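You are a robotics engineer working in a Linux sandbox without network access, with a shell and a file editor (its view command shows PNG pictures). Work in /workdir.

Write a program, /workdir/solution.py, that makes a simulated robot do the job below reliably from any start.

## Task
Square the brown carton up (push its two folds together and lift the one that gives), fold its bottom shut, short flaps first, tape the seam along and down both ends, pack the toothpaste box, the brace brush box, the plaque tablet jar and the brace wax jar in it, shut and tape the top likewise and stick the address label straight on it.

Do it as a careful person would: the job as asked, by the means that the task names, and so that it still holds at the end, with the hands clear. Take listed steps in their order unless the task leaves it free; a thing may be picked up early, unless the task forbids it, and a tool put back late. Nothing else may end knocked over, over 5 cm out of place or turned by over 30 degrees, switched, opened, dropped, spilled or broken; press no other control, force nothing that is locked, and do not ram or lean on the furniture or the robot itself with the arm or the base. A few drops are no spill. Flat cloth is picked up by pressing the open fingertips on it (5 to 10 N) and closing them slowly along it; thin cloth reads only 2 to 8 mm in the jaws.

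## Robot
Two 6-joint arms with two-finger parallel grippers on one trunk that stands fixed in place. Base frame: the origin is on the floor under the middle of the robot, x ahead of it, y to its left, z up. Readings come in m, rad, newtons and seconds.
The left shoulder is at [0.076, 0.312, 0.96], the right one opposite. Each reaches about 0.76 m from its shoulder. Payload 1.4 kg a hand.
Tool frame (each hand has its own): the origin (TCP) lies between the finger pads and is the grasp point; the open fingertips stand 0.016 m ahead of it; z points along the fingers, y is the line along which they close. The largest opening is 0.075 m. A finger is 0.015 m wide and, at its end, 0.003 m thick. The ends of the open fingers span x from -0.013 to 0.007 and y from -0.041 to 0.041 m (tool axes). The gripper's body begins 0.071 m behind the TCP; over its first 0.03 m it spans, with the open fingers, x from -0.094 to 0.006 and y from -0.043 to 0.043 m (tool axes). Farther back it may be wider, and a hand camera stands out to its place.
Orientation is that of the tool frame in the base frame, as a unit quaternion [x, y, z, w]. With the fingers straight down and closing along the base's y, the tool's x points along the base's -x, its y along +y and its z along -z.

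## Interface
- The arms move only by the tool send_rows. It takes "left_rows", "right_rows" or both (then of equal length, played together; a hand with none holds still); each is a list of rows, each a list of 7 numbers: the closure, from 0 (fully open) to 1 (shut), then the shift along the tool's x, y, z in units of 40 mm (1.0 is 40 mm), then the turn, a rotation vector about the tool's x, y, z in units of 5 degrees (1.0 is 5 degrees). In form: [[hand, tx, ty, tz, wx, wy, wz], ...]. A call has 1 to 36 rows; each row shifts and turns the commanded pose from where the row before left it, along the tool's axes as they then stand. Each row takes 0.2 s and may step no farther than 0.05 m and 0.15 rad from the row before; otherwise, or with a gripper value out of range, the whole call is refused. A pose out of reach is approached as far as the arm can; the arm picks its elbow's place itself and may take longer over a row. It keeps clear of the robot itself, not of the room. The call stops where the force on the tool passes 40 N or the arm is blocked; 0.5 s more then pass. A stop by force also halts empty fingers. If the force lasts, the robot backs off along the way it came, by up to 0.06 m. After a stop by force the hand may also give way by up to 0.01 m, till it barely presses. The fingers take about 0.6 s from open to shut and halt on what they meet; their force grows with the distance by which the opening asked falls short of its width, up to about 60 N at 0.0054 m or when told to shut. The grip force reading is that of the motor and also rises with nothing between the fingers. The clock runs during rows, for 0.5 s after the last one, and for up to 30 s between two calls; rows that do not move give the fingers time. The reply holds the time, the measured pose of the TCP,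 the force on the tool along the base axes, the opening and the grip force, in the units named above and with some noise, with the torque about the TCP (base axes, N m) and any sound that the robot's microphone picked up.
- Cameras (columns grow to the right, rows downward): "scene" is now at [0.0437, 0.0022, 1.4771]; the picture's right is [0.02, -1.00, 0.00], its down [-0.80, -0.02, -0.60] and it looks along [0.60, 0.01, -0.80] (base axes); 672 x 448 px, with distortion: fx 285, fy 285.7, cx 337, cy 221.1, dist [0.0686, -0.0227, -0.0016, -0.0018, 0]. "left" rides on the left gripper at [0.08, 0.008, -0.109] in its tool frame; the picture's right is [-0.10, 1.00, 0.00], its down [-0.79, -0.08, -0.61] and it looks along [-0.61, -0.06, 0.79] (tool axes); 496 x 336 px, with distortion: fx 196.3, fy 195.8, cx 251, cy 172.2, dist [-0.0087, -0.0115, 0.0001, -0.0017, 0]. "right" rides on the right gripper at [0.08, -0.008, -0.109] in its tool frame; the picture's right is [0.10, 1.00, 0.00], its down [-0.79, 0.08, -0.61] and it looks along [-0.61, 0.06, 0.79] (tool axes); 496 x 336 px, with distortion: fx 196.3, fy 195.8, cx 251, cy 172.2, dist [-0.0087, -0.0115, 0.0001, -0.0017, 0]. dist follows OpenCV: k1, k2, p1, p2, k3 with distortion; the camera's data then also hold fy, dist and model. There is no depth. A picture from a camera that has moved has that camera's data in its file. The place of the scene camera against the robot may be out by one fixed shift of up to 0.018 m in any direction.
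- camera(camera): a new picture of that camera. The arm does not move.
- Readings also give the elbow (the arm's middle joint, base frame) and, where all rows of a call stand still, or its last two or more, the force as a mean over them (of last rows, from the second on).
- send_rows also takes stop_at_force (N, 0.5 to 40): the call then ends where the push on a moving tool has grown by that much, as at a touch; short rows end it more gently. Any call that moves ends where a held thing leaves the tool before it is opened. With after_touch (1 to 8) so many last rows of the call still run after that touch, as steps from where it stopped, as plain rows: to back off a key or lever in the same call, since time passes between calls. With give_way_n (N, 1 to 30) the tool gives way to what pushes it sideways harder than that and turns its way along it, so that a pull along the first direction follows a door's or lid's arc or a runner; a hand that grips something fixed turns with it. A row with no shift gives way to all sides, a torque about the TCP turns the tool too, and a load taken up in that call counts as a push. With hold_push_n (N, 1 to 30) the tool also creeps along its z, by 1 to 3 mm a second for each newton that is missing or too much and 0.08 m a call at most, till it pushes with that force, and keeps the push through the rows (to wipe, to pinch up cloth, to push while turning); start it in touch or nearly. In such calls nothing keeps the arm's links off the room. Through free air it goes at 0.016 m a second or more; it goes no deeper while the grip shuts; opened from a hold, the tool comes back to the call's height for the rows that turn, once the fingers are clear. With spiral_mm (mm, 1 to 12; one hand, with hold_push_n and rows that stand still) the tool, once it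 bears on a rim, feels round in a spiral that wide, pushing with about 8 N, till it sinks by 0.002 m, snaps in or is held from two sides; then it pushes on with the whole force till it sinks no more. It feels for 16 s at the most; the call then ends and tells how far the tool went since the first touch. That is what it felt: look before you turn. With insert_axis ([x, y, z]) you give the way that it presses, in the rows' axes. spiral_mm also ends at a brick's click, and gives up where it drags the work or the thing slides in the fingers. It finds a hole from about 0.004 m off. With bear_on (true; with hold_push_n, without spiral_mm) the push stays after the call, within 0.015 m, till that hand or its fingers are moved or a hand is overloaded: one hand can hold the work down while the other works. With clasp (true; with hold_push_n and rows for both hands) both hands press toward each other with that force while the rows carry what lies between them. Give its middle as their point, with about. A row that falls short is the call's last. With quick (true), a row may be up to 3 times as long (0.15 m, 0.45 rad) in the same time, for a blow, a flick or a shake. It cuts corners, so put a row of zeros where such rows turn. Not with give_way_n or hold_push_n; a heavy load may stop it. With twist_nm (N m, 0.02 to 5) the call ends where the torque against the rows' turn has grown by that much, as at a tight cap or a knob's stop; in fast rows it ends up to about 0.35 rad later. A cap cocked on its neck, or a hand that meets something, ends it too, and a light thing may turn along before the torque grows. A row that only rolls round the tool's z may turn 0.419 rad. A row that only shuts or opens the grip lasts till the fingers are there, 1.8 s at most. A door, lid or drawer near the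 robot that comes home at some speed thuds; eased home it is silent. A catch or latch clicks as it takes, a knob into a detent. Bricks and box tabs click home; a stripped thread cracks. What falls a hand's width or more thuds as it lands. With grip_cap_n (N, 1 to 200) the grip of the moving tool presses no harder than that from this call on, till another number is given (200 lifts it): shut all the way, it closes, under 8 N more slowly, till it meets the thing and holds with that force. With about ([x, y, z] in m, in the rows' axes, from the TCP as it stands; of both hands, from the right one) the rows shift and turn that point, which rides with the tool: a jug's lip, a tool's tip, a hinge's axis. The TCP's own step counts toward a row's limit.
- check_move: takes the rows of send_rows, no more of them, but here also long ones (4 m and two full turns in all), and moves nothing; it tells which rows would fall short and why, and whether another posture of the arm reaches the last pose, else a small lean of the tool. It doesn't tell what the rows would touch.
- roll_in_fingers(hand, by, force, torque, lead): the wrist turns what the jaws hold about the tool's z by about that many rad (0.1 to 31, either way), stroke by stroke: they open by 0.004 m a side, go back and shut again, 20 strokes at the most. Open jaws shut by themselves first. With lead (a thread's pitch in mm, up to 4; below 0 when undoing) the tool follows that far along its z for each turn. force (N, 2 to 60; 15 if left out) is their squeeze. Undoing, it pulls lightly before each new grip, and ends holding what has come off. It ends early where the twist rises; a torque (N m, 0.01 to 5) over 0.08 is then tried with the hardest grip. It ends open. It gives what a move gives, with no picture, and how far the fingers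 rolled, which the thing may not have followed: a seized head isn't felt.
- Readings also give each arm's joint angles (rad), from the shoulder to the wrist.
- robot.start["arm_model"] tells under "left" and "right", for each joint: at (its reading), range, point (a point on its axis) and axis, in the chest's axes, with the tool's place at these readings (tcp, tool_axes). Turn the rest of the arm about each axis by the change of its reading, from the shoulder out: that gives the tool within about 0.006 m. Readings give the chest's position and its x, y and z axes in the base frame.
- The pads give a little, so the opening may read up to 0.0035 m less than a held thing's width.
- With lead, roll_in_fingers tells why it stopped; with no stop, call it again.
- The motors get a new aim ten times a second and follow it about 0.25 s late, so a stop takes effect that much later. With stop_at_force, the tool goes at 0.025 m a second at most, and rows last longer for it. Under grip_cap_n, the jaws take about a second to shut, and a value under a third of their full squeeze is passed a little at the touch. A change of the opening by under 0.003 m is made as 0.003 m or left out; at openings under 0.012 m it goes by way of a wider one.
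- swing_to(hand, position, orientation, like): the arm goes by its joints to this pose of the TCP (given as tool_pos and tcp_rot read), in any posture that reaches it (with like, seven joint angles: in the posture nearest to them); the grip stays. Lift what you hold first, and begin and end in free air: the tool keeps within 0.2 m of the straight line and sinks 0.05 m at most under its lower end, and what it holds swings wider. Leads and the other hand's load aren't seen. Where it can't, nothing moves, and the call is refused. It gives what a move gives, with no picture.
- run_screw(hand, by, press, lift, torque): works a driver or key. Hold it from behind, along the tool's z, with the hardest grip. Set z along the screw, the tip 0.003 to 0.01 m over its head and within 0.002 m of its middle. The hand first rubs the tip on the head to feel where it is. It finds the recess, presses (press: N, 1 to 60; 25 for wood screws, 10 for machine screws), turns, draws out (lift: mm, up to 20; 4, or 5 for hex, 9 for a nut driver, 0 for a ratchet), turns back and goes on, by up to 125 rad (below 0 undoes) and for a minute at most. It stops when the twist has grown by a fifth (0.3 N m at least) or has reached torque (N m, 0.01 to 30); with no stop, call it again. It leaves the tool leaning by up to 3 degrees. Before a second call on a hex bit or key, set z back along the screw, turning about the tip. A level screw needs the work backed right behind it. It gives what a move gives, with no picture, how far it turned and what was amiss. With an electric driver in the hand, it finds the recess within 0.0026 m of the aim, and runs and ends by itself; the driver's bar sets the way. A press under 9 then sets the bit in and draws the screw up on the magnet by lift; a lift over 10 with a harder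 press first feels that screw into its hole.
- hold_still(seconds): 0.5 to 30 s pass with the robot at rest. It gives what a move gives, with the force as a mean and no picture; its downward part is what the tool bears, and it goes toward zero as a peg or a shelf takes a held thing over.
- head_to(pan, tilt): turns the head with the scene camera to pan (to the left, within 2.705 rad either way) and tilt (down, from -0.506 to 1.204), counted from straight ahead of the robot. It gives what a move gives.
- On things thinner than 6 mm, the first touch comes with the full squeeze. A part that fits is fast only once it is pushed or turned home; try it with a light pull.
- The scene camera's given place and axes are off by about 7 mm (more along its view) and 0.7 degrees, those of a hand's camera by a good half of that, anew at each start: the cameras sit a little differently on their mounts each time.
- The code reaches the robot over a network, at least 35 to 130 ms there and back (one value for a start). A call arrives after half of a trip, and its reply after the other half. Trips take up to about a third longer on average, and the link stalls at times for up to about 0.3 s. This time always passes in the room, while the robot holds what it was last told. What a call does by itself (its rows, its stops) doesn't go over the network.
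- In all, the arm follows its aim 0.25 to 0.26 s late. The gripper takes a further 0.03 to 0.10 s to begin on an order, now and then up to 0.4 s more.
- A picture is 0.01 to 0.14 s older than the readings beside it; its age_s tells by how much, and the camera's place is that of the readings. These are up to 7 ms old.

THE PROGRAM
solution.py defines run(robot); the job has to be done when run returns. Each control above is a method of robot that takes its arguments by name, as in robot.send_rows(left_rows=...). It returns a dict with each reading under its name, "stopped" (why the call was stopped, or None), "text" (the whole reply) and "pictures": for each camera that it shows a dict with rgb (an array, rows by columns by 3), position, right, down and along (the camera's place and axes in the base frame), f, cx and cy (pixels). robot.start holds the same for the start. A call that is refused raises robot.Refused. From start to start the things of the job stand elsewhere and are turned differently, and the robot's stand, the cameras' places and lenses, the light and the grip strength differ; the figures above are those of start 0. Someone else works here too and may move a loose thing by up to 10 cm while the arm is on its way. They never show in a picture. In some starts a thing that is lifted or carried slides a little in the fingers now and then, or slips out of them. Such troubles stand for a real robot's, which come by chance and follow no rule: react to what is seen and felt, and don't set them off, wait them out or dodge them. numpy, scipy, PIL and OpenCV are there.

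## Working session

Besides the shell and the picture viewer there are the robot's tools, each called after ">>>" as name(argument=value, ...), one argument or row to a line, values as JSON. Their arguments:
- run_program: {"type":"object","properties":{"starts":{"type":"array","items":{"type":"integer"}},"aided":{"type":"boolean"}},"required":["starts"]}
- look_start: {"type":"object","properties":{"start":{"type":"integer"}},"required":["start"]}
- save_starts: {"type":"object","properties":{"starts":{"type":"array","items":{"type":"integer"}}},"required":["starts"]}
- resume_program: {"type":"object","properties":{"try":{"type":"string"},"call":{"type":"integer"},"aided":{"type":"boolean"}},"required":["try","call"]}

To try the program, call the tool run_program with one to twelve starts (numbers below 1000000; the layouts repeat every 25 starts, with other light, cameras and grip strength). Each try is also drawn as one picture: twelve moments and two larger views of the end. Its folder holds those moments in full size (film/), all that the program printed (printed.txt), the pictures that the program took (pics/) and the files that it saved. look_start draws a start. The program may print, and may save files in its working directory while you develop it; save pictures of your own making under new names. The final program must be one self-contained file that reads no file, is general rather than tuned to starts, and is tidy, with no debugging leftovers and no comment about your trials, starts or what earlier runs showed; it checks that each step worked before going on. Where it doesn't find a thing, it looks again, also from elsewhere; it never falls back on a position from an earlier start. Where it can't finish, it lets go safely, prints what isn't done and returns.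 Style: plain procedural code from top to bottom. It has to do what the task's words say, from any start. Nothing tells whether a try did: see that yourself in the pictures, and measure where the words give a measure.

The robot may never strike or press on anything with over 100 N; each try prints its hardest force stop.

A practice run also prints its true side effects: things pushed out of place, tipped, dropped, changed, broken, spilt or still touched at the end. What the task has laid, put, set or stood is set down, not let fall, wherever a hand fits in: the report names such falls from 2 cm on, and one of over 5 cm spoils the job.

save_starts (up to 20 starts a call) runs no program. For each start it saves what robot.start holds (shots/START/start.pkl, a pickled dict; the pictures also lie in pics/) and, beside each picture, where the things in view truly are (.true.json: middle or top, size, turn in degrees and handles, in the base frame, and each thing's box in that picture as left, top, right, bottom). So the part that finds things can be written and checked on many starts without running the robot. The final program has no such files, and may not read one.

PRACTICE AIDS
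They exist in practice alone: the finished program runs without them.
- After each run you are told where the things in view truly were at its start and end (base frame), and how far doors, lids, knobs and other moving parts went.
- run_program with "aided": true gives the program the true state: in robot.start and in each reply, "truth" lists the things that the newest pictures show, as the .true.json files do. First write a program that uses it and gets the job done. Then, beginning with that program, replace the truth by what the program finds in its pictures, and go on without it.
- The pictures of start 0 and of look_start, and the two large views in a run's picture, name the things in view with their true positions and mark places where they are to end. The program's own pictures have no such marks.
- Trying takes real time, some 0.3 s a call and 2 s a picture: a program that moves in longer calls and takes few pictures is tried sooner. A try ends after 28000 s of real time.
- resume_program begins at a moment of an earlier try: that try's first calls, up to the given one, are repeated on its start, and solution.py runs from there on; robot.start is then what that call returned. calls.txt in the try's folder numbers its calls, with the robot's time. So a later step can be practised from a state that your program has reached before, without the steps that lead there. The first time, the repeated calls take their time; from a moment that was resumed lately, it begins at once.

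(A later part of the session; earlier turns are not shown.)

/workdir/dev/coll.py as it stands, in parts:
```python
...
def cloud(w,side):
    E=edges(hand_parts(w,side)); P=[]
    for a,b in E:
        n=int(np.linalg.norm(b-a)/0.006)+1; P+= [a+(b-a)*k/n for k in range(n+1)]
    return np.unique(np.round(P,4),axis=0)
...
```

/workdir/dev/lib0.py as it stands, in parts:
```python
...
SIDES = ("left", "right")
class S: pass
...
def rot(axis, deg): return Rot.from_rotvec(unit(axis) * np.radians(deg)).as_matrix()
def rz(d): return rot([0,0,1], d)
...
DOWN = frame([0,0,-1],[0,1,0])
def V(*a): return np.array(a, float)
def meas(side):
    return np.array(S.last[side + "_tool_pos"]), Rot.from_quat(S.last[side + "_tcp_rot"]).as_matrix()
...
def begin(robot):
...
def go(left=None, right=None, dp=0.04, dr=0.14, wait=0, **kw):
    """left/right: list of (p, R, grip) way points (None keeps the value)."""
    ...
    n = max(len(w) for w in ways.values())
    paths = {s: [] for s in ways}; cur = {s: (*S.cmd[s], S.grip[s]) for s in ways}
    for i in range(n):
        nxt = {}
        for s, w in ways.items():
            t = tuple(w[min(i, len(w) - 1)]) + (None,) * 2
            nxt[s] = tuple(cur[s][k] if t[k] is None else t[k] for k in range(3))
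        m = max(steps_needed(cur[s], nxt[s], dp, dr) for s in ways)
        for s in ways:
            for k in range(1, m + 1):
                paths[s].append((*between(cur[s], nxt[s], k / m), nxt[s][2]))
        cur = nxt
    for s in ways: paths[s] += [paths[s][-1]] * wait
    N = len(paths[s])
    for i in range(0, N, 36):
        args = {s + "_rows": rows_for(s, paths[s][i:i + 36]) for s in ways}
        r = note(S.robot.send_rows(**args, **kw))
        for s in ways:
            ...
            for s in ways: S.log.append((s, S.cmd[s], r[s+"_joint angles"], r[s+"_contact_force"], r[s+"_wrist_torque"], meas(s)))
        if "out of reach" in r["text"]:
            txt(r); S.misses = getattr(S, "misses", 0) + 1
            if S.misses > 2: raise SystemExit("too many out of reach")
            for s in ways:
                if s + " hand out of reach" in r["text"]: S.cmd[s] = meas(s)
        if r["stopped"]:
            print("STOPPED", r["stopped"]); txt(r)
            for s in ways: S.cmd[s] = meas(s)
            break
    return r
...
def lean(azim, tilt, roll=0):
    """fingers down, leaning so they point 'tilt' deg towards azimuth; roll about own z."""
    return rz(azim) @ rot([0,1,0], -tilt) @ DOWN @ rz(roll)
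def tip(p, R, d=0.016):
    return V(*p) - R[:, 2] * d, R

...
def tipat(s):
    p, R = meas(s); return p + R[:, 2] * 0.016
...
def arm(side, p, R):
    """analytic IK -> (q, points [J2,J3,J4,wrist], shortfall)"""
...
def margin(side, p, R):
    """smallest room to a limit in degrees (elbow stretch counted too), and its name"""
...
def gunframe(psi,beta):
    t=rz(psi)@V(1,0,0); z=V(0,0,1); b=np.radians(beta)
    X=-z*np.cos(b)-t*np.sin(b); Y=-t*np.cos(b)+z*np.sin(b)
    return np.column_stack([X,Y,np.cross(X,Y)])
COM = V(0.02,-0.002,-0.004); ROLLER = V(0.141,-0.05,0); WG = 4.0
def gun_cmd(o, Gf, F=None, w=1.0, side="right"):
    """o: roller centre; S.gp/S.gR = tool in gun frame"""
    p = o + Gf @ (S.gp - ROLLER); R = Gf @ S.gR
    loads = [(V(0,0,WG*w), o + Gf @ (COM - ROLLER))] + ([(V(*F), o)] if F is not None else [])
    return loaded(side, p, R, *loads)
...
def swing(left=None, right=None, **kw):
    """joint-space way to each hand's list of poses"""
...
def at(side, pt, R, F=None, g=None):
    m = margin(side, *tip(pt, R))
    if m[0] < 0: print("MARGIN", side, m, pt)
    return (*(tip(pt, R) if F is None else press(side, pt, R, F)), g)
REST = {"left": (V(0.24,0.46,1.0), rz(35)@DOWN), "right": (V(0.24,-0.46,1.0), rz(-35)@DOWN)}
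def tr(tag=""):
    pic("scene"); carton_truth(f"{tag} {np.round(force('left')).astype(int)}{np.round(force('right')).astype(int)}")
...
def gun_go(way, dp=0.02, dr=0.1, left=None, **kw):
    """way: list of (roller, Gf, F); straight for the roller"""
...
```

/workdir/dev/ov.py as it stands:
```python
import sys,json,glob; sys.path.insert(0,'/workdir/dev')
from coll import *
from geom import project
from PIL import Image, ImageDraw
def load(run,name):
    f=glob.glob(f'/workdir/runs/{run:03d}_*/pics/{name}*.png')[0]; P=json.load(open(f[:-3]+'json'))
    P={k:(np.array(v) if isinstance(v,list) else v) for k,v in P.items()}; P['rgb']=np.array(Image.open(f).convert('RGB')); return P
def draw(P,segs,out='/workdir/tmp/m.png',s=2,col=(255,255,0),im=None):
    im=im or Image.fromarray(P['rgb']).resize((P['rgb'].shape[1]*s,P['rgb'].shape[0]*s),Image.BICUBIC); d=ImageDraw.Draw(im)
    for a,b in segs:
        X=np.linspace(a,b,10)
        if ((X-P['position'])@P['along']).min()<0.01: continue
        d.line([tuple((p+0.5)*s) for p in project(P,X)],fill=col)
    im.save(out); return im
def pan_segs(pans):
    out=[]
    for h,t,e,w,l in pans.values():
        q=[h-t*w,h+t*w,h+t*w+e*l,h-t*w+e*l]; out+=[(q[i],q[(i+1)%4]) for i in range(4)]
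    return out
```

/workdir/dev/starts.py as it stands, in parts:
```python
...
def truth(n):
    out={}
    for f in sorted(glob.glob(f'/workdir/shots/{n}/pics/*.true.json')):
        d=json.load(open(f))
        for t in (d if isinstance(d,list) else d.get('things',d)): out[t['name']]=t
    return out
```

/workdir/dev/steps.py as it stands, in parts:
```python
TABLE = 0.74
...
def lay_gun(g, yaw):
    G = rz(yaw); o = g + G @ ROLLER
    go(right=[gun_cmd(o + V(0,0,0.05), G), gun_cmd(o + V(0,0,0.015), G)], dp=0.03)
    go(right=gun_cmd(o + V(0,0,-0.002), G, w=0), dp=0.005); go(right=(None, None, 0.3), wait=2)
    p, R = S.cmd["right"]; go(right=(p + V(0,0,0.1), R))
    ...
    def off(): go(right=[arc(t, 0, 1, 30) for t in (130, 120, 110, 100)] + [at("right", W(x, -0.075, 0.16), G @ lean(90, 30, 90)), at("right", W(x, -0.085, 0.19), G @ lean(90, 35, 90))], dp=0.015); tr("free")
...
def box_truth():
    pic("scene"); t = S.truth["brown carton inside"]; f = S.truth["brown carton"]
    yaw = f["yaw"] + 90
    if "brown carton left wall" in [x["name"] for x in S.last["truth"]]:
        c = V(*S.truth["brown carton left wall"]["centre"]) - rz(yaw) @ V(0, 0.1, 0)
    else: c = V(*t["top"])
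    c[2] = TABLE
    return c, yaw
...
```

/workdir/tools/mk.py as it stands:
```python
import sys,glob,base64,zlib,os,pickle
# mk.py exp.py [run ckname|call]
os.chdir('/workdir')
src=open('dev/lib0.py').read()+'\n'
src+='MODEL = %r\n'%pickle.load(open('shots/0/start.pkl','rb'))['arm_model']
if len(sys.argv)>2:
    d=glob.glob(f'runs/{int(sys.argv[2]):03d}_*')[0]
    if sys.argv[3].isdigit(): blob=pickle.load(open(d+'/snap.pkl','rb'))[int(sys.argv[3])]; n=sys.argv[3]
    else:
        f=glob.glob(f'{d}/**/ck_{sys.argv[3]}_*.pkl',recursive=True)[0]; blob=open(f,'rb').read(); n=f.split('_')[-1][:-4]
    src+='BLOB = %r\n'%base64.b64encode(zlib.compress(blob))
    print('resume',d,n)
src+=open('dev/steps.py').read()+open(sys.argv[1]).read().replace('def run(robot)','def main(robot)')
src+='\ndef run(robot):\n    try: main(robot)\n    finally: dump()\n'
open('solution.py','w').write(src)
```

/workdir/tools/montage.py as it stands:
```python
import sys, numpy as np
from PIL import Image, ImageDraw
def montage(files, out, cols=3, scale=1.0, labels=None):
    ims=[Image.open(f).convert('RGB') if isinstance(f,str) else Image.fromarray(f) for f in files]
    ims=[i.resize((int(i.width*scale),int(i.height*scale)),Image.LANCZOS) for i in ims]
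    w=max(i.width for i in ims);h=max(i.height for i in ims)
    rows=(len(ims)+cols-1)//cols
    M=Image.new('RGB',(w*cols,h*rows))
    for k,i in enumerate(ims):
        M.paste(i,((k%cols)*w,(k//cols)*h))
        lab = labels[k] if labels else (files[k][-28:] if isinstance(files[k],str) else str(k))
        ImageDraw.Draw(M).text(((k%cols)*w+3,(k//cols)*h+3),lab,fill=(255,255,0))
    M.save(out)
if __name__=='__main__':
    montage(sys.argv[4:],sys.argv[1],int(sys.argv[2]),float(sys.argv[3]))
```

View /workdir/tmp/m.png

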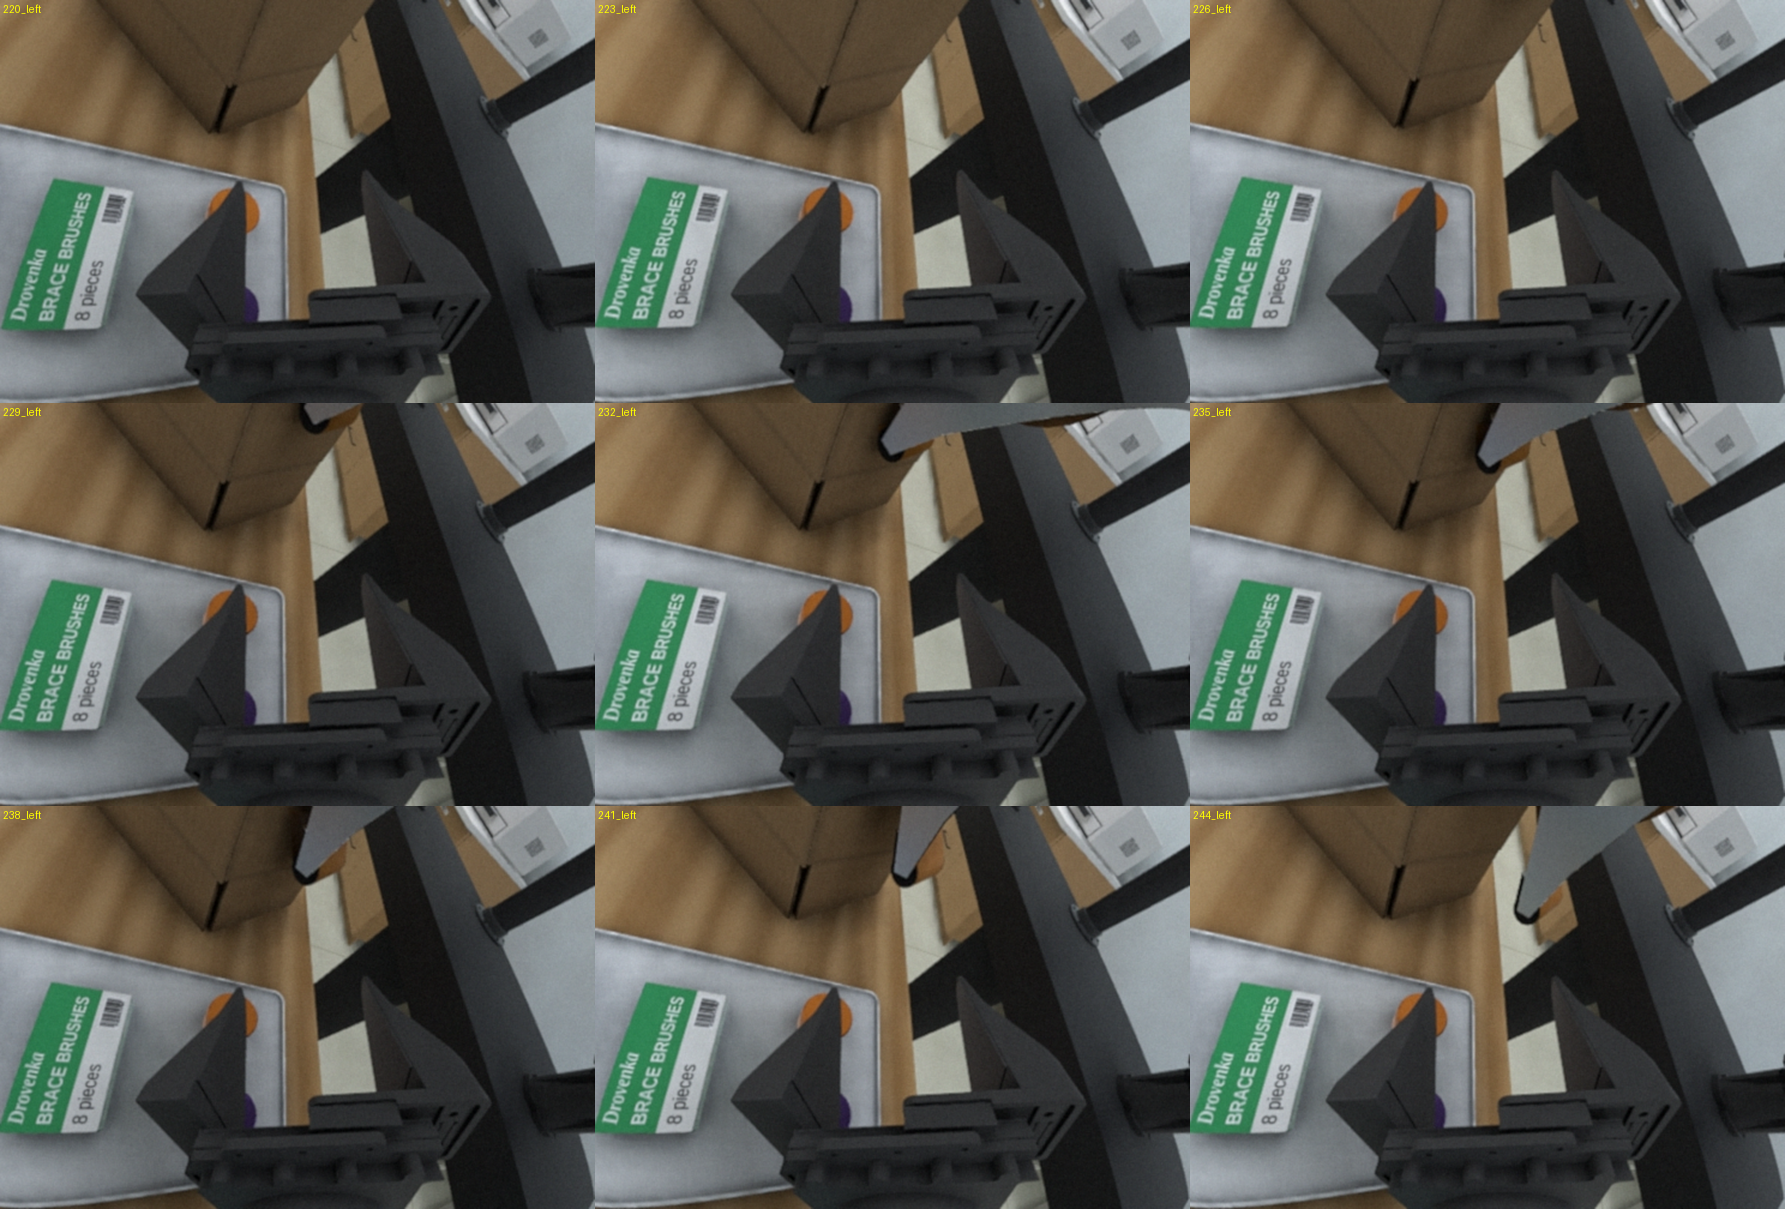

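```bash
cd /workdir && python3 tools/last.py -k scene -c 3 -s 2.5 --crop 230,60,440,270 -i=-8,-7,-5,-3,-2,-1
```

```text
/workdir/runs/046_start1 6
```

View /workdir/tmp/m.png

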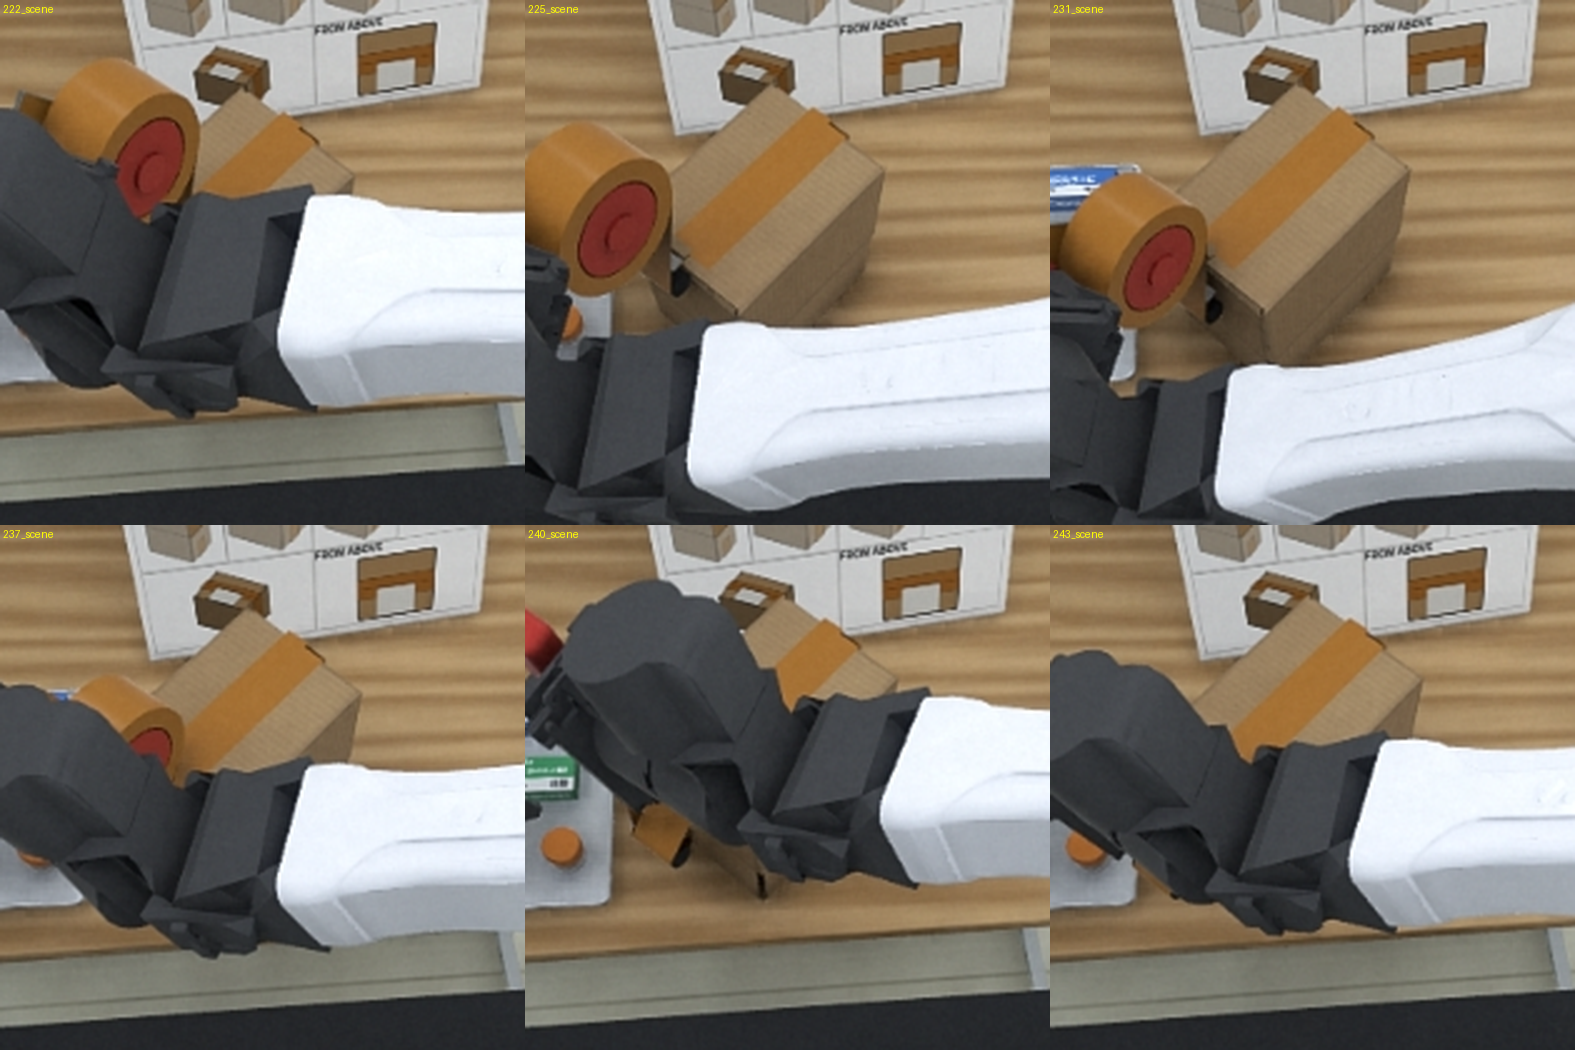

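```bash
cd /workdir
cat > dev/sph.py <<'EOF'
import sys; sys.path.insert(0,'/workdir/dev')
from ov import *
exec(open('/workdir/dev/steps.py').read())
def hand_balls(w):
    b=[(x,s*(w/2+y),z,r) for s in (1,-1) for x,y,z,r in ((-0.002,0.002,0.011,0.006),(-0.007,0.004,-0.006,0.012),(-0.016,0.006,-0.03,0.02),(-0.012,0.01,-0.055,0.018),(-0.042,0.01,-0.053,0.02),(-0.072,0.012,-0.066,0.018))]
    b+=[(x,y,-0.08,0.02) for x in (-0.076,-0.044,-0.012) for y in (-0.028,0.028)]
    b+=[(-0.044,0,z,0.033) for z in (-0.105,-0.135,-0.165,-0.19)]+[(0.09,0,-0.118,0.022),(0.015,0,-0.125,0.012),(0.045,0,-0.125,0.012)]
    return np.array(b)
def placed(b,p,R): return np.c_[p+b[:,:3]@R.T,b[:,3]]
def arm_balls(side,p,R,w=0):
    j2,j3,j4,wr=arm(side,p,R)[1]
    L=[np.r_[a+(b-a)*f,r] for a,b,n,r in ((j2,j3,6,0.05),(j3,j4,6,0.045),(j4,wr,2,0.045)) for f in np.linspace(0,1,n)]
    return np.vstack([placed(hand_balls(w),p,R),L])
GUN=np.array([(x,-0.018,0,0.015) for x in np.arange(-0.143,-0.02,0.02)]+[(0.03+0.027*np.cos(a),0.012+0.027*np.sin(a),0,0.03) for a in np.arange(6)*np.pi/3]+[(0.141,-0.05,z,0.015) for z in (-0.016,0.012)]+[(0.11,-0.035,z,0.02) for z in (-0.012,0.008)]+[(0.08,-0.02,z,0.022) for z in (-0.01,0.008)])
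def gap(A,B): return (np.linalg.norm(A[:,None,:3]-B[None,:,:3],axis=2)-A[:,None,3]-B[None,:,3]).min()
POLE=np.array([(0,0,z,0.04) for z in np.arange(0.9,1.45,0.04)])
EOF
python3 - <<'EOF'
import sys; sys.path.insert(0,'/workdir/dev')
from sph import *
import itertools
S.gp = V(-0.045, -0.018, -0.002); S.gR = rot([0,1,0], -20) @ DOWN @ rz(180)
zc=0.9135
for cx,cy,yaw in itertools.product((0.416,0.47),(0.0,-0.06),(35,44,55,65)):
  c=V(cx,cy,0); U=lambda v,u,z: V(c[0],c[1],zc)+rz(yaw)@V(v,u,z)
  W=[(-0.115,-0.06,-8),(-0.02,0.016,0),(0.04,0.016,15),(0.09,0.016,35),(0.115,0,42),(0.115,-0.055,42),(0.13,-0.05,15)]
  RB=[];m=99;pole=1
  for u,z,b in W:
    G=gunframe(yaw+90,b); o=U(0,u,z); p,R=gun_cmd(o,G,w=0); m=min(m,margin("right",p,R)[0]); A=arm_balls("right",p,R,0.022); pole=min(pole,gap(A,POLE))
    RB.append(np.vstack([A,placed(GUN,o-G@ROLLER,G)]))
  RB=np.vstack(RB[3:]); best=[]
  for u,az,ln,ro in itertools.product((-0.03,0.02,0.06),(-50,-70,-90,-110),(15,25,35),(-90,-45,0,45,90)):
    R=lean(az,ln,ro); p,_=tip(U(0.05,u,0),R); ml=margin("left",p,R)[0]
    if ml<8: continue
    best.append((round(gap(arm_balls("left",p,R),RB),3),round(ml),u,az,ln,ro))
  best.sort(reverse=True); print(cx,cy,yaw,"right margin %.0f pole %.3f"%(m,pole),best[:2])
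EOF
```

```text
0.416 0.0 35 right margin 32 pole 0.027 [(np.float64(-0.023), 40, 0.06, -70, 25, -90), (np.float64(-0.029), 34, 0.06, -90, 35, -90)]
0.416 0.0 44 right margin 39 pole 0.019 [(np.float64(-0.006), 51, 0.06, -70, 35, -45), (np.float64(-0.006), 35, 0.06, -90, 35, -45)]
0.416 0.0 55 right margin 44 pole 0.014 [(np.float64(0.028), 17, 0.06, -110, 35, -90), (np.float64(0.023), 10, 0.02, -110, 35, -90)]
0.416 0.0 65 right margin 36 pole 0.018 [(np.float64(0.062), 27, -0.03, -90, 35, -45), (np.float64(0.052), 16, -0.03, -90, 25, -45)]
0.416 -0.06 35 right margin 34 pole 0.034 [(np.float64(-0.02), 37, 0.06, -70, 25, -45), (np.float64(-0.021), 36, 0.06, -90, 35, -45)]
0.416 -0.06 44 right margin 40 pole 0.026 [(np.float64(0.012), 38, 0.06, -90, 35, -45), (np.float64(0.011), 16, 0.06, -110, 35, -90)]
0.416 -0.06 55 right margin 37 pole 0.020 [(np.float64(0.049), 8, 0.02, -110, 35, -90), (np.float64(0.045), 16, -0.03, -90, 35, -45)]
0.416 -0.06 65 right margin 29 pole 0.037 [(np.float64(0.062), 23, -0.03, -90, 35, -45), (np.float64(0.052), 12, 0.02, -110, 35, -90)]
0.47 0.0 35 right margin 38 pole 0.060 [(np.float64(-0.031), 32, 0.06, -70, 25, -90), (np.float64(-0.034), 56, 0.06, -50, 35, -45)]
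0.47 0.0 44 right margin 46 pole 0.055 [(np.float64(-0.016), 26, 0.06, -90, 35, -90), (np.float64(-0.021), 56, 0.06, -50, 35, -90)]
0.47 0.0 55 right margin 43 pole 0.057 [(np.float64(0.017), 29, 0.06, -90, 35, -45), (np.float64(0.011), 23, 0.02, -90, 35, -90)]
0.47 0.0 65 right margin 23 pole 0.069 [(np.float64(0.043), 32, -0.03, -70, 35, -45), (np.float64(0.041), 18, -0.03, -90, 35, 0)]
0.47 -0.06 35 right margin 40 pole 0.071 [(np.float64(-0.029), 25, 0.06, -90, 35, -90), (np.float64(-0.031), 47, 0.06, -70, 35, -90)]
0.47 -0.06 44 right margin 46 pole 0.067 [(np.float64(-0.007), 46, 0.06, -70, 35, -45), (np.float64(-0.008), 27, 0.06, -90, 35, -45)]
0.47 -0.06 55 right margin 37 pole 0.072 [(np.float64(0.027), 16, 0.02, -90, 35, -45), (np.float64(0.02), 8, -0.03, -70, 35, -45)]
0.47 -0.06 65 right margin 24 pole 0.085 [(np.float64(0.043), 17, -0.03, -70, 35, -45), (np.float64(0.033), 25, -0.03, -70, 35, 0)]
```

```bash
cd /workdir
python3 - <<'EOF'
import sys; sys.path.insert(0,'/workdir/dev')
from sph import *
import itertools
def best(side,c,yaw,az,half,path):
    n=rz(yaw+az)@V(1,0,0); out=[]; C=cloud(0.0,side); far=C[C[:,2]<-0.01]
    for a,ln,ro in itertools.product(range(-60,61,15),(45,60,75,90),range(-180,180,30)):
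        R=lean(yaw+az+180+a,ln,ro); cl=((far-V(0,0,0.016))@R.T@n).min(); low=((C-V(0,0,0.016))@R.T)[:,2].min()
        if cl<0.008 or low<-0.025: continue
        m=min(margin(side,*tip(c+n*half+d,R))[0] for d in path)
        out.append((round(min(m,15)-np.degrees(np.arccos(-R[:,2]@n))*0.3,1),round(m),a,ln,ro,round(np.degrees(np.arccos(-R[:,2]@n))),round(cl,3)))
    return sorted(out,reverse=True)[:2]
for cx in (0.40,0.495):
  for yaw in (46,58,75):
    c=V(cx,-0.03,0.74); t=rz(yaw)@V(0,1,0); path=[t*0.045+V(0,0,0.075),t*0.045+V(0,0,0.2),-t*0.045+V(0,0,0.1)]
    print("L",cx,yaw,best("left",c,yaw,0,0.074,path),best("right",c,yaw,180,0.074,path))
  for yaw in (0,15):
    c=V(cx,0,0.74); t=rz(yaw)@V(-1,0,0); path=[t*0.035+V(0,0,0.075),t*0.035+V(0,0,0.17),-t*0.035+V(0,0,0.1)]
    print("E",cx,yaw,best("left",c,yaw,90,0.102,path),best("right",c,yaw,270,0.102,path))
EOF
```

```text
L 0.4 46 [(np.float64(3.2), 13, 30, 75, -90, 33, np.float64(0.02)), (np.float64(2.6), 20, 30, 60, -60, 41, np.float64(0.015))] [(np.float64(2.6), 17, 30, 60, -30, 41, np.float64(0.012)), (np.float64(1.5), 18, 0, 45, -90, 45, np.float64(0.013))]
L 0.4 58 [(np.float64(5.0), 15, 30, 75, -90, 33, np.float64(0.02)), (np.float64(4.9), 15, 15, 60, -60, 33, np.float64(0.018))] [(np.float64(5.0), 15, 15, 60, -30, 33, np.float64(0.012)), (np.float64(4.7), 15, 15, 60, 60, 33, np.float64(0.009))]
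L 0.4 75 [(np.float64(8.7), 17, 15, 75, -90, 21, np.float64(0.025)), (np.float64(8.7), 13, 0, 75, -90, 15, np.float64(0.026))] [(np.float64(10.5), 19, 0, 75, 90, 15, np.float64(0.026)), (np.float64(6.7), 13, 15, 75, 90, 21, np.float64(0.018))]
E 0.4 0 [(np.float64(8.8), 13, 0, 75, -90, 15, np.float64(0.026)), (np.float64(8.7), 21, 15, 75, -90, 21, np.float64(0.025))] [(np.float64(8.8), 13, 0, 75, 90, 15, np.float64(0.026)), (np.float64(8.7), 21, -15, 75, 90, 21, np.float64(0.025))]
E 0.4 15 [(np.float64(10.5), 20, 0, 75, -90, 15, np.float64(0.026)), (np.float64(6.9), 13, -15, 75, -90, 21, np.float64(0.018))] [(np.float64(6.9), 13, -15, 75, 90, 21, np.float64(0.025)), (np.float64(6.0), 17, 0, 60, 60, 30, np.float64(0.014))]
L 0.495 46 [(np.float64(-35.8), -20, 45, 60, -60, 52, np.float64(0.009)), (np.float64(-46.1), -30, 30, 45, 150, 52, np.float64(0.009))] [(np.float64(6.6), 13, 15, 75, 90, 21, np.float64(0.018)), (np.float64(6.0), 31, 0, 60, 60, 30, np.float64(0.014))]
L 0.495 58 [(np.float64(-0.7), 36, 45, 60, -60, 52, np.float64(0.009)), (np.float64(-12.2), -2, 30, 75, -90, 33, np.float64(0.02))] [(np.float64(8.7), 21, 15, 75, 90, 21, np.float64(0.018)), (np.float64(8.7), 17, 15, 75, -60, 21, np.float64(0.025))]
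L 0.495 75 [(np.float64(8.7), 15, 15, 75, -90, 21, np.float64(0.025)), (np.float64(5.0), 31, 30, 75, 60, 33, np.float64(0.009))] [(np.float64(10.5), 22, 0, 75, -60, 15, np.float64(0.023)), (np.float64(10.5), 20, 0, 75, 90, 15, np.float64(0.026))]
E 0.495 0 [(np.float64(8.7), 24, 15, 75, 60, 21, np.float64(0.017)), (np.float64(8.7), 21, 15, 75, -90, 21, np.float64(0.025))] [(np.float64(8.7), 24, -15, 75, -60, 21, np.float64(0.017)), (np.float64(8.7), 21, -15, 75, 90, 21, np.float64(0.025))]
E 0.495 15 [(np.float64(10.5), 24, 0, 75, 60, 15, np.float64(0.023)), (np.float64(10.5), 20, 0, 75, -90, 15, np.float64(0.026))] [(np.float64(6.8), 13, -15, 75, 90, 21, np.float64(0.025)), (np.float64(5.0), 24, -30, 75, -60, 33, np.float64(0.009))]
```

```bash
cd /workdir && cat >> dev/steps.py <<'EOF'
def drag_top(c, yaw, c2, yaw2, z, F=4):
    P = {"left": V(0, 0.065, z), "right": V(0, -0.065, z)}; R = {"left": lean(-45, 35, -45), "right": lean(35, 35, 45)}
    spot = lambda s, f: V(*(c + (c2 - c)*f)[:2], 0) + rz(yaw + (yaw2 - yaw)*f) @ P[s]
    swing(**{s: at(s, spot(s, 0) + V(0,0,0.08), R[s], g=1) for s in SIDES})
    go(**{s: at(s, spot(s, 0) + V(0,0,0.02), R[s]) for s in SIDES})
    go(**{s: [at(s, spot(s, 0) - V(0,0,0.003), R[s]), at(s, spot(s, 0), R[s], (0,0,-F))] for s in SIDES}, dp=0.005); tr("on top")
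    go(**{s: [at(s, spot(s, f), R[s], (0,0,-F)) for f in (0.25,0.5,0.75,1)] for s in SIDES}, dp=0.008); tr(f"turned {[np.round(1000*(tipat(s)-spot(s,1))) for s in SIDES]}")
    go(**{s: at(s, tipat(s), R[s], (0,0,-1)) for s in SIDES}, dp=0.012)
    go(**{s: at(s, tipat(s) + V(0,0,0.05), R[s]) for s in SIDES}, dp=0.02); tr("left alone")
def flip(c, yaw, F=7, pv=-0.04, ph=0.078):
    B = rz(yaw); sg = {"left": 1, "right": -1}; R = {s: lean(yaw - sg[s]*73, 65, -sg[s]*90) for s in SIDES}
    def pose(v, z, f=0, out=0): return {s: at(s, c + B @ V(v, sg[s]*(0.102 + out), z), R[s], B @ V(0, -sg[s]*f, -0.4*(f > 3)), 1) for s in SIDES}
    def way(L): return {s: [pose(*a)[s] for a in L] for s in SIDES}
    def rep(tag): tr(f"{tag} {[np.round(1000*B.T@(tipat(s)-c)).astype(int).tolist() for s in SIDES]}")
    swing(**pose(pv, 0.22, 0, 0.06)); go(**way([(pv, ph + 0.03, 0, 0.03), (pv, ph, 0, 0.025)]), dp=0.02)
    go(**way([(pv, ph, 0, -0.004), (pv, ph, F)]), dp=0.004); rep("clasp")
    for v, z in ((pv + 0.01, 0.11), (pv + 0.02, 0.135), (pv + 0.01, 0.16), (-0.065, 0.165)):
        go(**pose(v, z, F), dp=0.006); rep("up")
    r = np.hypot(0.07 - pv, 0.174 - ph); a1 = np.degrees(np.arctan2(0.07 - pv, 0.174 - ph))
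    for a in (5, 20, 35, a1):
        go(**pose(-0.07 + r*np.sin(np.radians(a)), r*np.cos(np.radians(a)) - 0.003, F), dp=0.006); rep("over")
    go(**way([(-pv, 0.174 - ph, 0), (-pv, 0.174 - ph, 0, 0.03)]), dp=0.006); rep("free")
    go(**pose(-pv, 0.2, 0, 0.07))
EOF
cat > dev/e1.py <<'EOF'
def run(robot):
    begin(robot); S.log=[]
    c=S.c; yaw=S.yaw; zc=0.9135; B=rz(yaw); U=lambda v,u,z: V(c[0],c[1],zc)+B@V(v,u,z)
    G=lambda b: gunframe(yaw+90,b)
    p,R=S.cmd["left"]; go(left=(p+V(0,0,0.08),R)); swing(left=REST["left"])
    o=V(0.35,-0.385,0.769)+rz(75)@(ROLLER-V(-0.045,-0.018,0))
    gun_go([(U(0,0.16,0.05),G(10)),(U(0,-0.2,0.05),G(0)),(o+V(0.02,-0.03,0.12),rz(75)),(o+V(0,0,0.05),rz(75))],dp=0.03)
    lay_gun(o-rz(75)@ROLLER,75); swing(**REST)
    c,yaw=box_truth(); print(c,yaw)
    drag_top(c,yaw,V(0.42,0.0,TABLE),0,0.916)
    swing(**REST); c,yaw=box_truth(); c=V(*S.truth["brown carton inside"]["top"][:2],TABLE); print(c,yaw); S.c=c; S.yaw=yaw
    flip(c,yaw)
EOF
python3 tools/mk.py dev/e1.py 46 197; python3 - <<'EOF'
import sys; sys.path.insert(0,'/workdir/dev')
from sph import *
for cx in (0.40,0.42,0.495):
  print([margin("left",*tip(V(cx+v,0.102+o,0.74+z),lean(-73,65,-90))) for v,z,o in ((-0.04,0.22,0.06),(-0.04,0.078,0.025),(-0.065,0.165,0),(0.04,0.096,0),(0.04,0.2,0.07))])
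C=cloud(0.0,"left"); print(((C-V(0,0,0.016))@lean(-73,65,-90).T).min(0))
EOF
```

```text
resume runs/046_start1 197
[(np.float64(25.02690393431533), 'J5'), (np.float64(28.144938190015058), 'J5'), (np.float64(31.05652129615291), 'J3'), (np.float64(30.30179966640797), 'J5'), (np.float64(24.96887166231936), 'J5')]
[(np.float64(25.177693403304882), 'J5'), (np.float64(28.1306088786784), 'J5'), (np.float64(31.058391452628943), 'J5'), (np.float64(30.1735315990295), 'J5'), (np.float64(25.09004808618188), 'J5')]
[(np.float64(25.631768924352286), 'J5'), (np.float64(28.09008574672249), 'J5'), (np.float64(30.371513178612695), 'J5'), (np.float64(29.794283831853576), 'J5'), (np.float64(25.47219685402429), 'J5')]
[-0.143 -0.003 -0.007]
```

>>> resume_program(
  try="runs/046_start1",
  call=197,
  aided=true,
)

```text
start 1: the program crashed; ended at 350 s after 42 calls; force stops 0; side effects: none; picture: runs/047_start1/film.png
truly, at the start (base frame, m): brown carton middle [0.454, 0.01, 0.742], turned -90.0 degrees; toothpaste box middle [0.559, 0.249, 0.759], turned -91.0 degrees; brown carton inside top [0.409, 0.01, 0.813], turned -90.0 degrees; brace brush box middle [0.476, 0.251, 0.755], turned -91.0 degrees; plaque tablet jar middle [0.382, 0.292, 0.764], turned -91.0 degrees; brace wax jar middle [0.381, 0.214, 0.76], turned -91.0 degrees; address label middle [0.452, -0.475, 0.815], turned -99.0 degrees; folded teal t-shirt middle [0.444, 0.482, 0.792], turned -90.0 degrees; folded teal t-shirt middle [0.445, 0.483, 0.771], turned -89.0 degrees; label feeder middle [0.483, -0.479, 0.777], turned -99.0 degrees; folded teal t-shirt middle [0.449, 0.476, 0.75], turned -91.0 degrees; red tape gun middle [0.463, -0.299, 0.769], turned 2.0 degrees; brown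 carton back bottom flap middle [0.368, -0.13, 0.751], turned to 0.0 degrees (shut 90.0, open 0.0); white goods tray middle [0.461, 0.251, 0.745], turned -91.0 degrees; brown carton back wall middle [0.454, -0.13, 0.751], turned to 178.0 degrees (shut 90.0, open 0.0)
truly, at the end (base frame, m): brown carton middle [0.345, -0.006, 0.861], turned -65.0 degrees; toothpaste box middle [0.559, 0.249, 0.759], turned -91.0 degrees; brown carton inside top [0.41, 0.025, 0.906], turned -65.0 degrees; brace brush box middle [0.476, 0.251, 0.755], turned -91.0 degrees; plaque tablet jar middle [0.381, 0.292, 0.764], turned -90.0 degrees; brace wax jar middle [0.381, 0.214, 0.76], turned -91.0 degrees; address label middle [0.452, -0.475, 0.815], turned -99.0 degrees; brown carton right wall middle [0.454, -0.07, 0.861], turned to 87.4 degrees (shut 90.0, open 0.0); brown carton right top flap middle [0.454, -0.07, 0.779], turned to 0.0 degrees (shut 90.0, open 0.0); folded teal t-shirt middle [0.445, 0.488, 0.792], turned -90.0 degrees; brown carton right bottom flap middle [0.44, -0.037, 0.908], turned to 90.0 degrees (shut 90.0, open 0.0); folded teal t-shirt middle [0.445, 0.487, 0.771], turned -89.0 degrees; folded teal t-shirt middle [0.449, 0.479, 0.75], turned -92.0 degrees; brown carton back wall middle [0.477, 0.05, 0.861], turned to 92.6 degrees (shut 90.0, open 0.0); brown carton back top flap middle [0.477, 0.05, 0.775], turned to 1.2 degrees (shut 90.0, open 0.0); brown carton back bottom flap middle [0.445, 0.035, 0.912], turned to 90.3 degrees (shut 90.0, open 0.0)
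truly, parts that move: brown carton back bottom flap turns from 90 (shut) to 0 (open) degrees: 0 at the start, 0 to 90.3 on the way, 90.3 at the end; brown carton back wall turns from 90 (shut) to 0 (open) degrees: 178 at the start, 92.6 to 178 on the way, 92.6 at the end; brown carton left bottom flap turns from 90 (shut) to 0 (open) degrees: 90.1 at the start, 90 to 90.1 on the way, 90 at the end; brown carton left wall turns from 90 (shut) to 0 (open) degrees: 87.4 at the start, 87.4 to 87.4 on the way, 87.4 at the end; brown carton right bottom flap turns from 90 (shut) to 0 (open) degrees: 90 at the start, 90 to 90 on the way, 90 at the end; brown carton front bottom flap turns from 90 (shut) to 0 (open) degrees: 90.3 at the start, 90.3 to 90.3 on the way, 90.3 at the end; brown carton left top flap turns from 90 (shut) to 0 (open) degrees: 0 at the start, 0 to 0 on the way, 0 at the end; brown carton back top flap turns from 90 (shut) to 0 (open) degrees: -0.5 at the start, -0.5 to 1.8 on the way, 1.2 at the end
ed as far as the arm can: row 2 (row 2: joint 4 at its end (1 is at the shoulder); short by 0.006 m and 0.0 rad)
[ 0.437 -0.017  0.74 ] 46.0
[211] on top [1 0 6][-2  0  6] BBF=90 BTF=2 FBF=90 LBF=90 LW=87 RBF=90 |[387 -67 861] -44 90
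[213] turned [array([-19., -11.,  10.]), array([16.,  4.,  8.])] [-1 -2  6][3 1 3] BBF=90 FBF=90 LBF=90 LW=87 RBF=90 |[359 -41 861] -62 90
[216] left alone [-1  0  0][-1  0 -1] BBF=90 FBF=90 LBF=90 LW=87 RBF=90 |[359 -39 861] -62 90
[ 0.423 -0.005  0.74 ] 28.0
MARGIN right (np.float64(-23.789774522484546), 'J4') [ 0.464 -0.167  0.96 ]
MARGIN right (np.float64(-23.789774522484773), 'J4')
   TXT: right hand out of reach, approached as far as the arm can: row 5 (row 5: joint 4 at its end (1 is at the shoulder); short by 0.012 m and 0.052 rad)
MARGIN left (np.float64(-0.020472064028526082), 'body') [0.328 0.088 0.818]
MARGIN left (np.float64(-0.020472064028526082), 'body') [0.328 0.088 0.818]
[222] clasp [[91, 431, 77], [-46, -80, 82]] [0 0 0][ 1 -1  0] BBF=90 FBF=90 RBF=90 RW=87 |[349 -19 861] -65 90
[224] up [[102, 405, 96], [-36, -80, 112]] [ 0 -1  0][-1  0  0] BBF=90 FBF=90 RBF=90 RW=87 |[348 -17 861] -66 90
[226] up [[114, 389, 113], [-25, -80, 140]] [0 0 0][0 0 1] BBF=90 FBF=90 LBF=90 RBF=90 |[347 -16 861] -66 90
[228] up [[105, 367, 129], [-33, -79, 164]] [0 1 0][ 1  0 -1] BBF=90 FBF=90 LBF=90 RBF=90 |[347 -14 861] -66 90
[230] up [[74, 358, 134], [-68, -80, 172]] [1 0 0][ 3 -1  0] BBF=90 FBF=90 LBF=90 RBF=90 |[347 -14 861] -66 90
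[232] over [[80, 376, 119], [-61, -81, 151]] [0 0 1][-3  0  0] BBF=90 FBF=90 LBF=90 RBF=90 |[347 -14 861] -66 90
[234] over [[114, 388, 113], [-25, -79, 141]] [-2 -1  1][-1  0  1] BBF=90 FBF=90 LBF=90 RBF=90 |[347 -14 861] -66 90
[236] over [[145, 406, 102], [10, -77, 123]] [-1 -1  0][-4  0  1] BBF=90 FBF=90 RBF=90 |[346 -11 861] -66 90
MARGIN right (np.float64(-3.013259172857901), 'J3') [ 0.506 -0.076  0.833]
[238] over [[168, 429, 86], [41, -78, 96]] [-1  0 -1][-2  0  0] BBF=90 FBF=90 RBF=90 RW=87 |[345  -6 861] -65 90
MARGIN right (np.float64(-3.5646070475739604), 'J3') [ 0.506 -0.076  0.836]
MARGIN right (np.float64(-28.150925098215474), 'J3') [ 0.52  -0.103  0.836]
MARGIN right (np.float64(-3.5646070475739604), 'J3') [ 0.506 -0.076  0.836]
MARGIN right (np.float64(-28.150925098215474), 'J3') [ 0.52  -0.103  0.836]
   TXT: right hand out of reach, approached as far as the arm can: row 6 (row 6: the arm can't take that pose from this posture; short by 0.004 m and 0.0 rad)
too many out of reach
```

```bash
cd /workdir; python3 tools/last.py -k scene -c 4 -s 1.8 --crop 220,70,460,290 -i=-15,-14,-13,-12,-10,-9,-8,-7,-6,-5,-4,-3,-2,-1
```

```text
Traceback (most recent call last):
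  File "/workdir/tools/last.py", line 14, in <module>
    if a.i: fs=[fs[int(i)] for i in a.i.split(',')]
                ~~^^^^^^^^
IndexError: list index out of range
```

View /workdir/tmp/m.png

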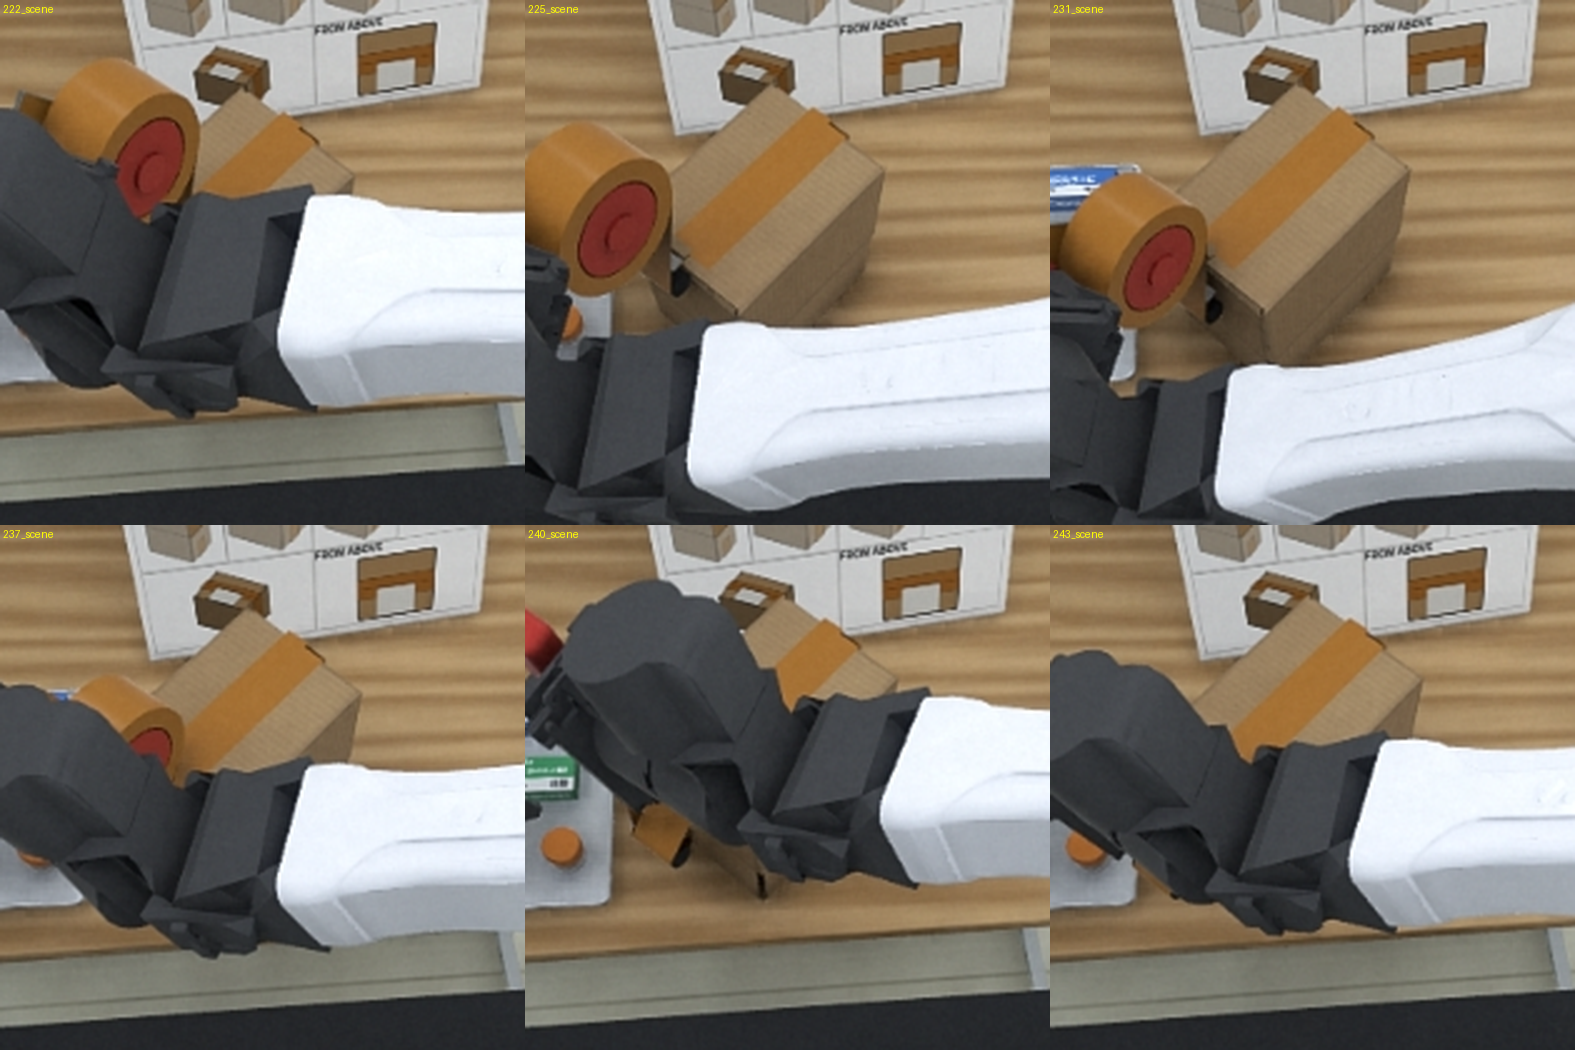

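```bash
cd /workdir && python3 - <<'EOF'
s=open('dev/steps.py').read()
a=s.index("    go(**{s: [at(s, spot(s, f), R[s], (0,0,-F)) for f in (0.25"); b=s.index("    go(**{s: at(s, tipat(s), R[s], (0,0,-1))")
s=s[:a]+'''    off = {s: tipat(s) - spot(s, 0) for s in SIDES}; lag = {s: V(0,0,0) for s in SIDES}
    for f in (0.25, 0.5, 0.75, 1, 1, 1):
        go(**{s: at(s, spot(s, f) + lag[s], R[s], (0,0,-F)) for s in SIDES}, dp=0.008)
        e = {s: (spot(s, f) + off[s] - tipat(s)) * V(1,1,0) for s in SIDES}; lag = {s: lag[s] + 0.8*e[s] for s in SIDES}
        tr(f"turn {f} {[np.round(1000*e[s][:2]).tolist() for s in SIDES]}")
        if f == 1 and max(np.linalg.norm(v) for v in e.values()) < 0.004: break
'''+s[b:]
s=s.replace("def drag_top(c, yaw, c2, yaw2, z, F=4)","def drag_top(c, yaw, c2, yaw2, z, F=2)")
open('dev/steps.py','w').write(s)
s=open('dev/lib0.py').read()
s=s.replace("""            for s in ways:
                if s + " hand out of reach" in r["text"]: S.cmd[s] = meas(s)""","""            for s in ways: S.cmd[s] = meas(s)
            break""")
open('dev/lib0.py','w').write(s)
EOF
cat > dev/e1.py <<'EOF'
def run(robot):
    begin(robot); S.log=[]; S.misses=0
    c,yaw=box_truth(); print(c,yaw)
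    drag_top(c,yaw,V(0.42,0.0,TABLE),-3,0.916)
    swing(**REST); c,yaw=box_truth(); c=V(*S.truth["brown carton inside"]["top"][:2],TABLE); print(c,yaw); S.c=c; S.yaw=yaw
    if abs(yaw)<12: flip(c,yaw)
EOF
sed -n '198,212p' runs/047_start1/calls.txt; head -5 runs/047_start1/printed.txt; python3 tools/mk.py dev/e1.py 47 206
```

```text
198 282.6 s send_rows
199 286.1 s send_rows
200 294.0 s send_rows
201 297.0 s send_rows
202 298.3 s send_rows
203 300.1 s send_rows
204 301.7 s send_rows
205 303.0 s send_rows
206 306.5 s send_rows
207 306.6 s camera
208 310.0 s send_rows
209 311.2 s send_rows
210 313.9 s send_rows
211 314.0 s camera
212 316.7 s send_rows
   TXT: left hand out of reach, approached as far as the arm can: row 2 (row 2: joint 4 at its end (1 is at the shoulder); short by 0.006 m and 0.0 rad)
[ 0.437 -0.017  0.74 ] 46.0
[211] on top [1 0 6][-2  0  6] BBF=90 BTF=2 FBF=90 LBF=90 LW=87 RBF=90 |[387 -67 861] -44 90
[213] turned [array([-19., -11.,  10.]), array([16.,  4.,  8.])] [-1 -2  6][3 1 3] BBF=90 FBF=90 LBF=90 LW=87 RBF=90 |[359 -41 861] -62 90
[216] left alone [-1  0  0][-1  0 -1] BBF=90 FBF=90 LBF=90 LW=87 RBF=90 |[359 -39 861] -62 90
resume runs/047_start1 206
```

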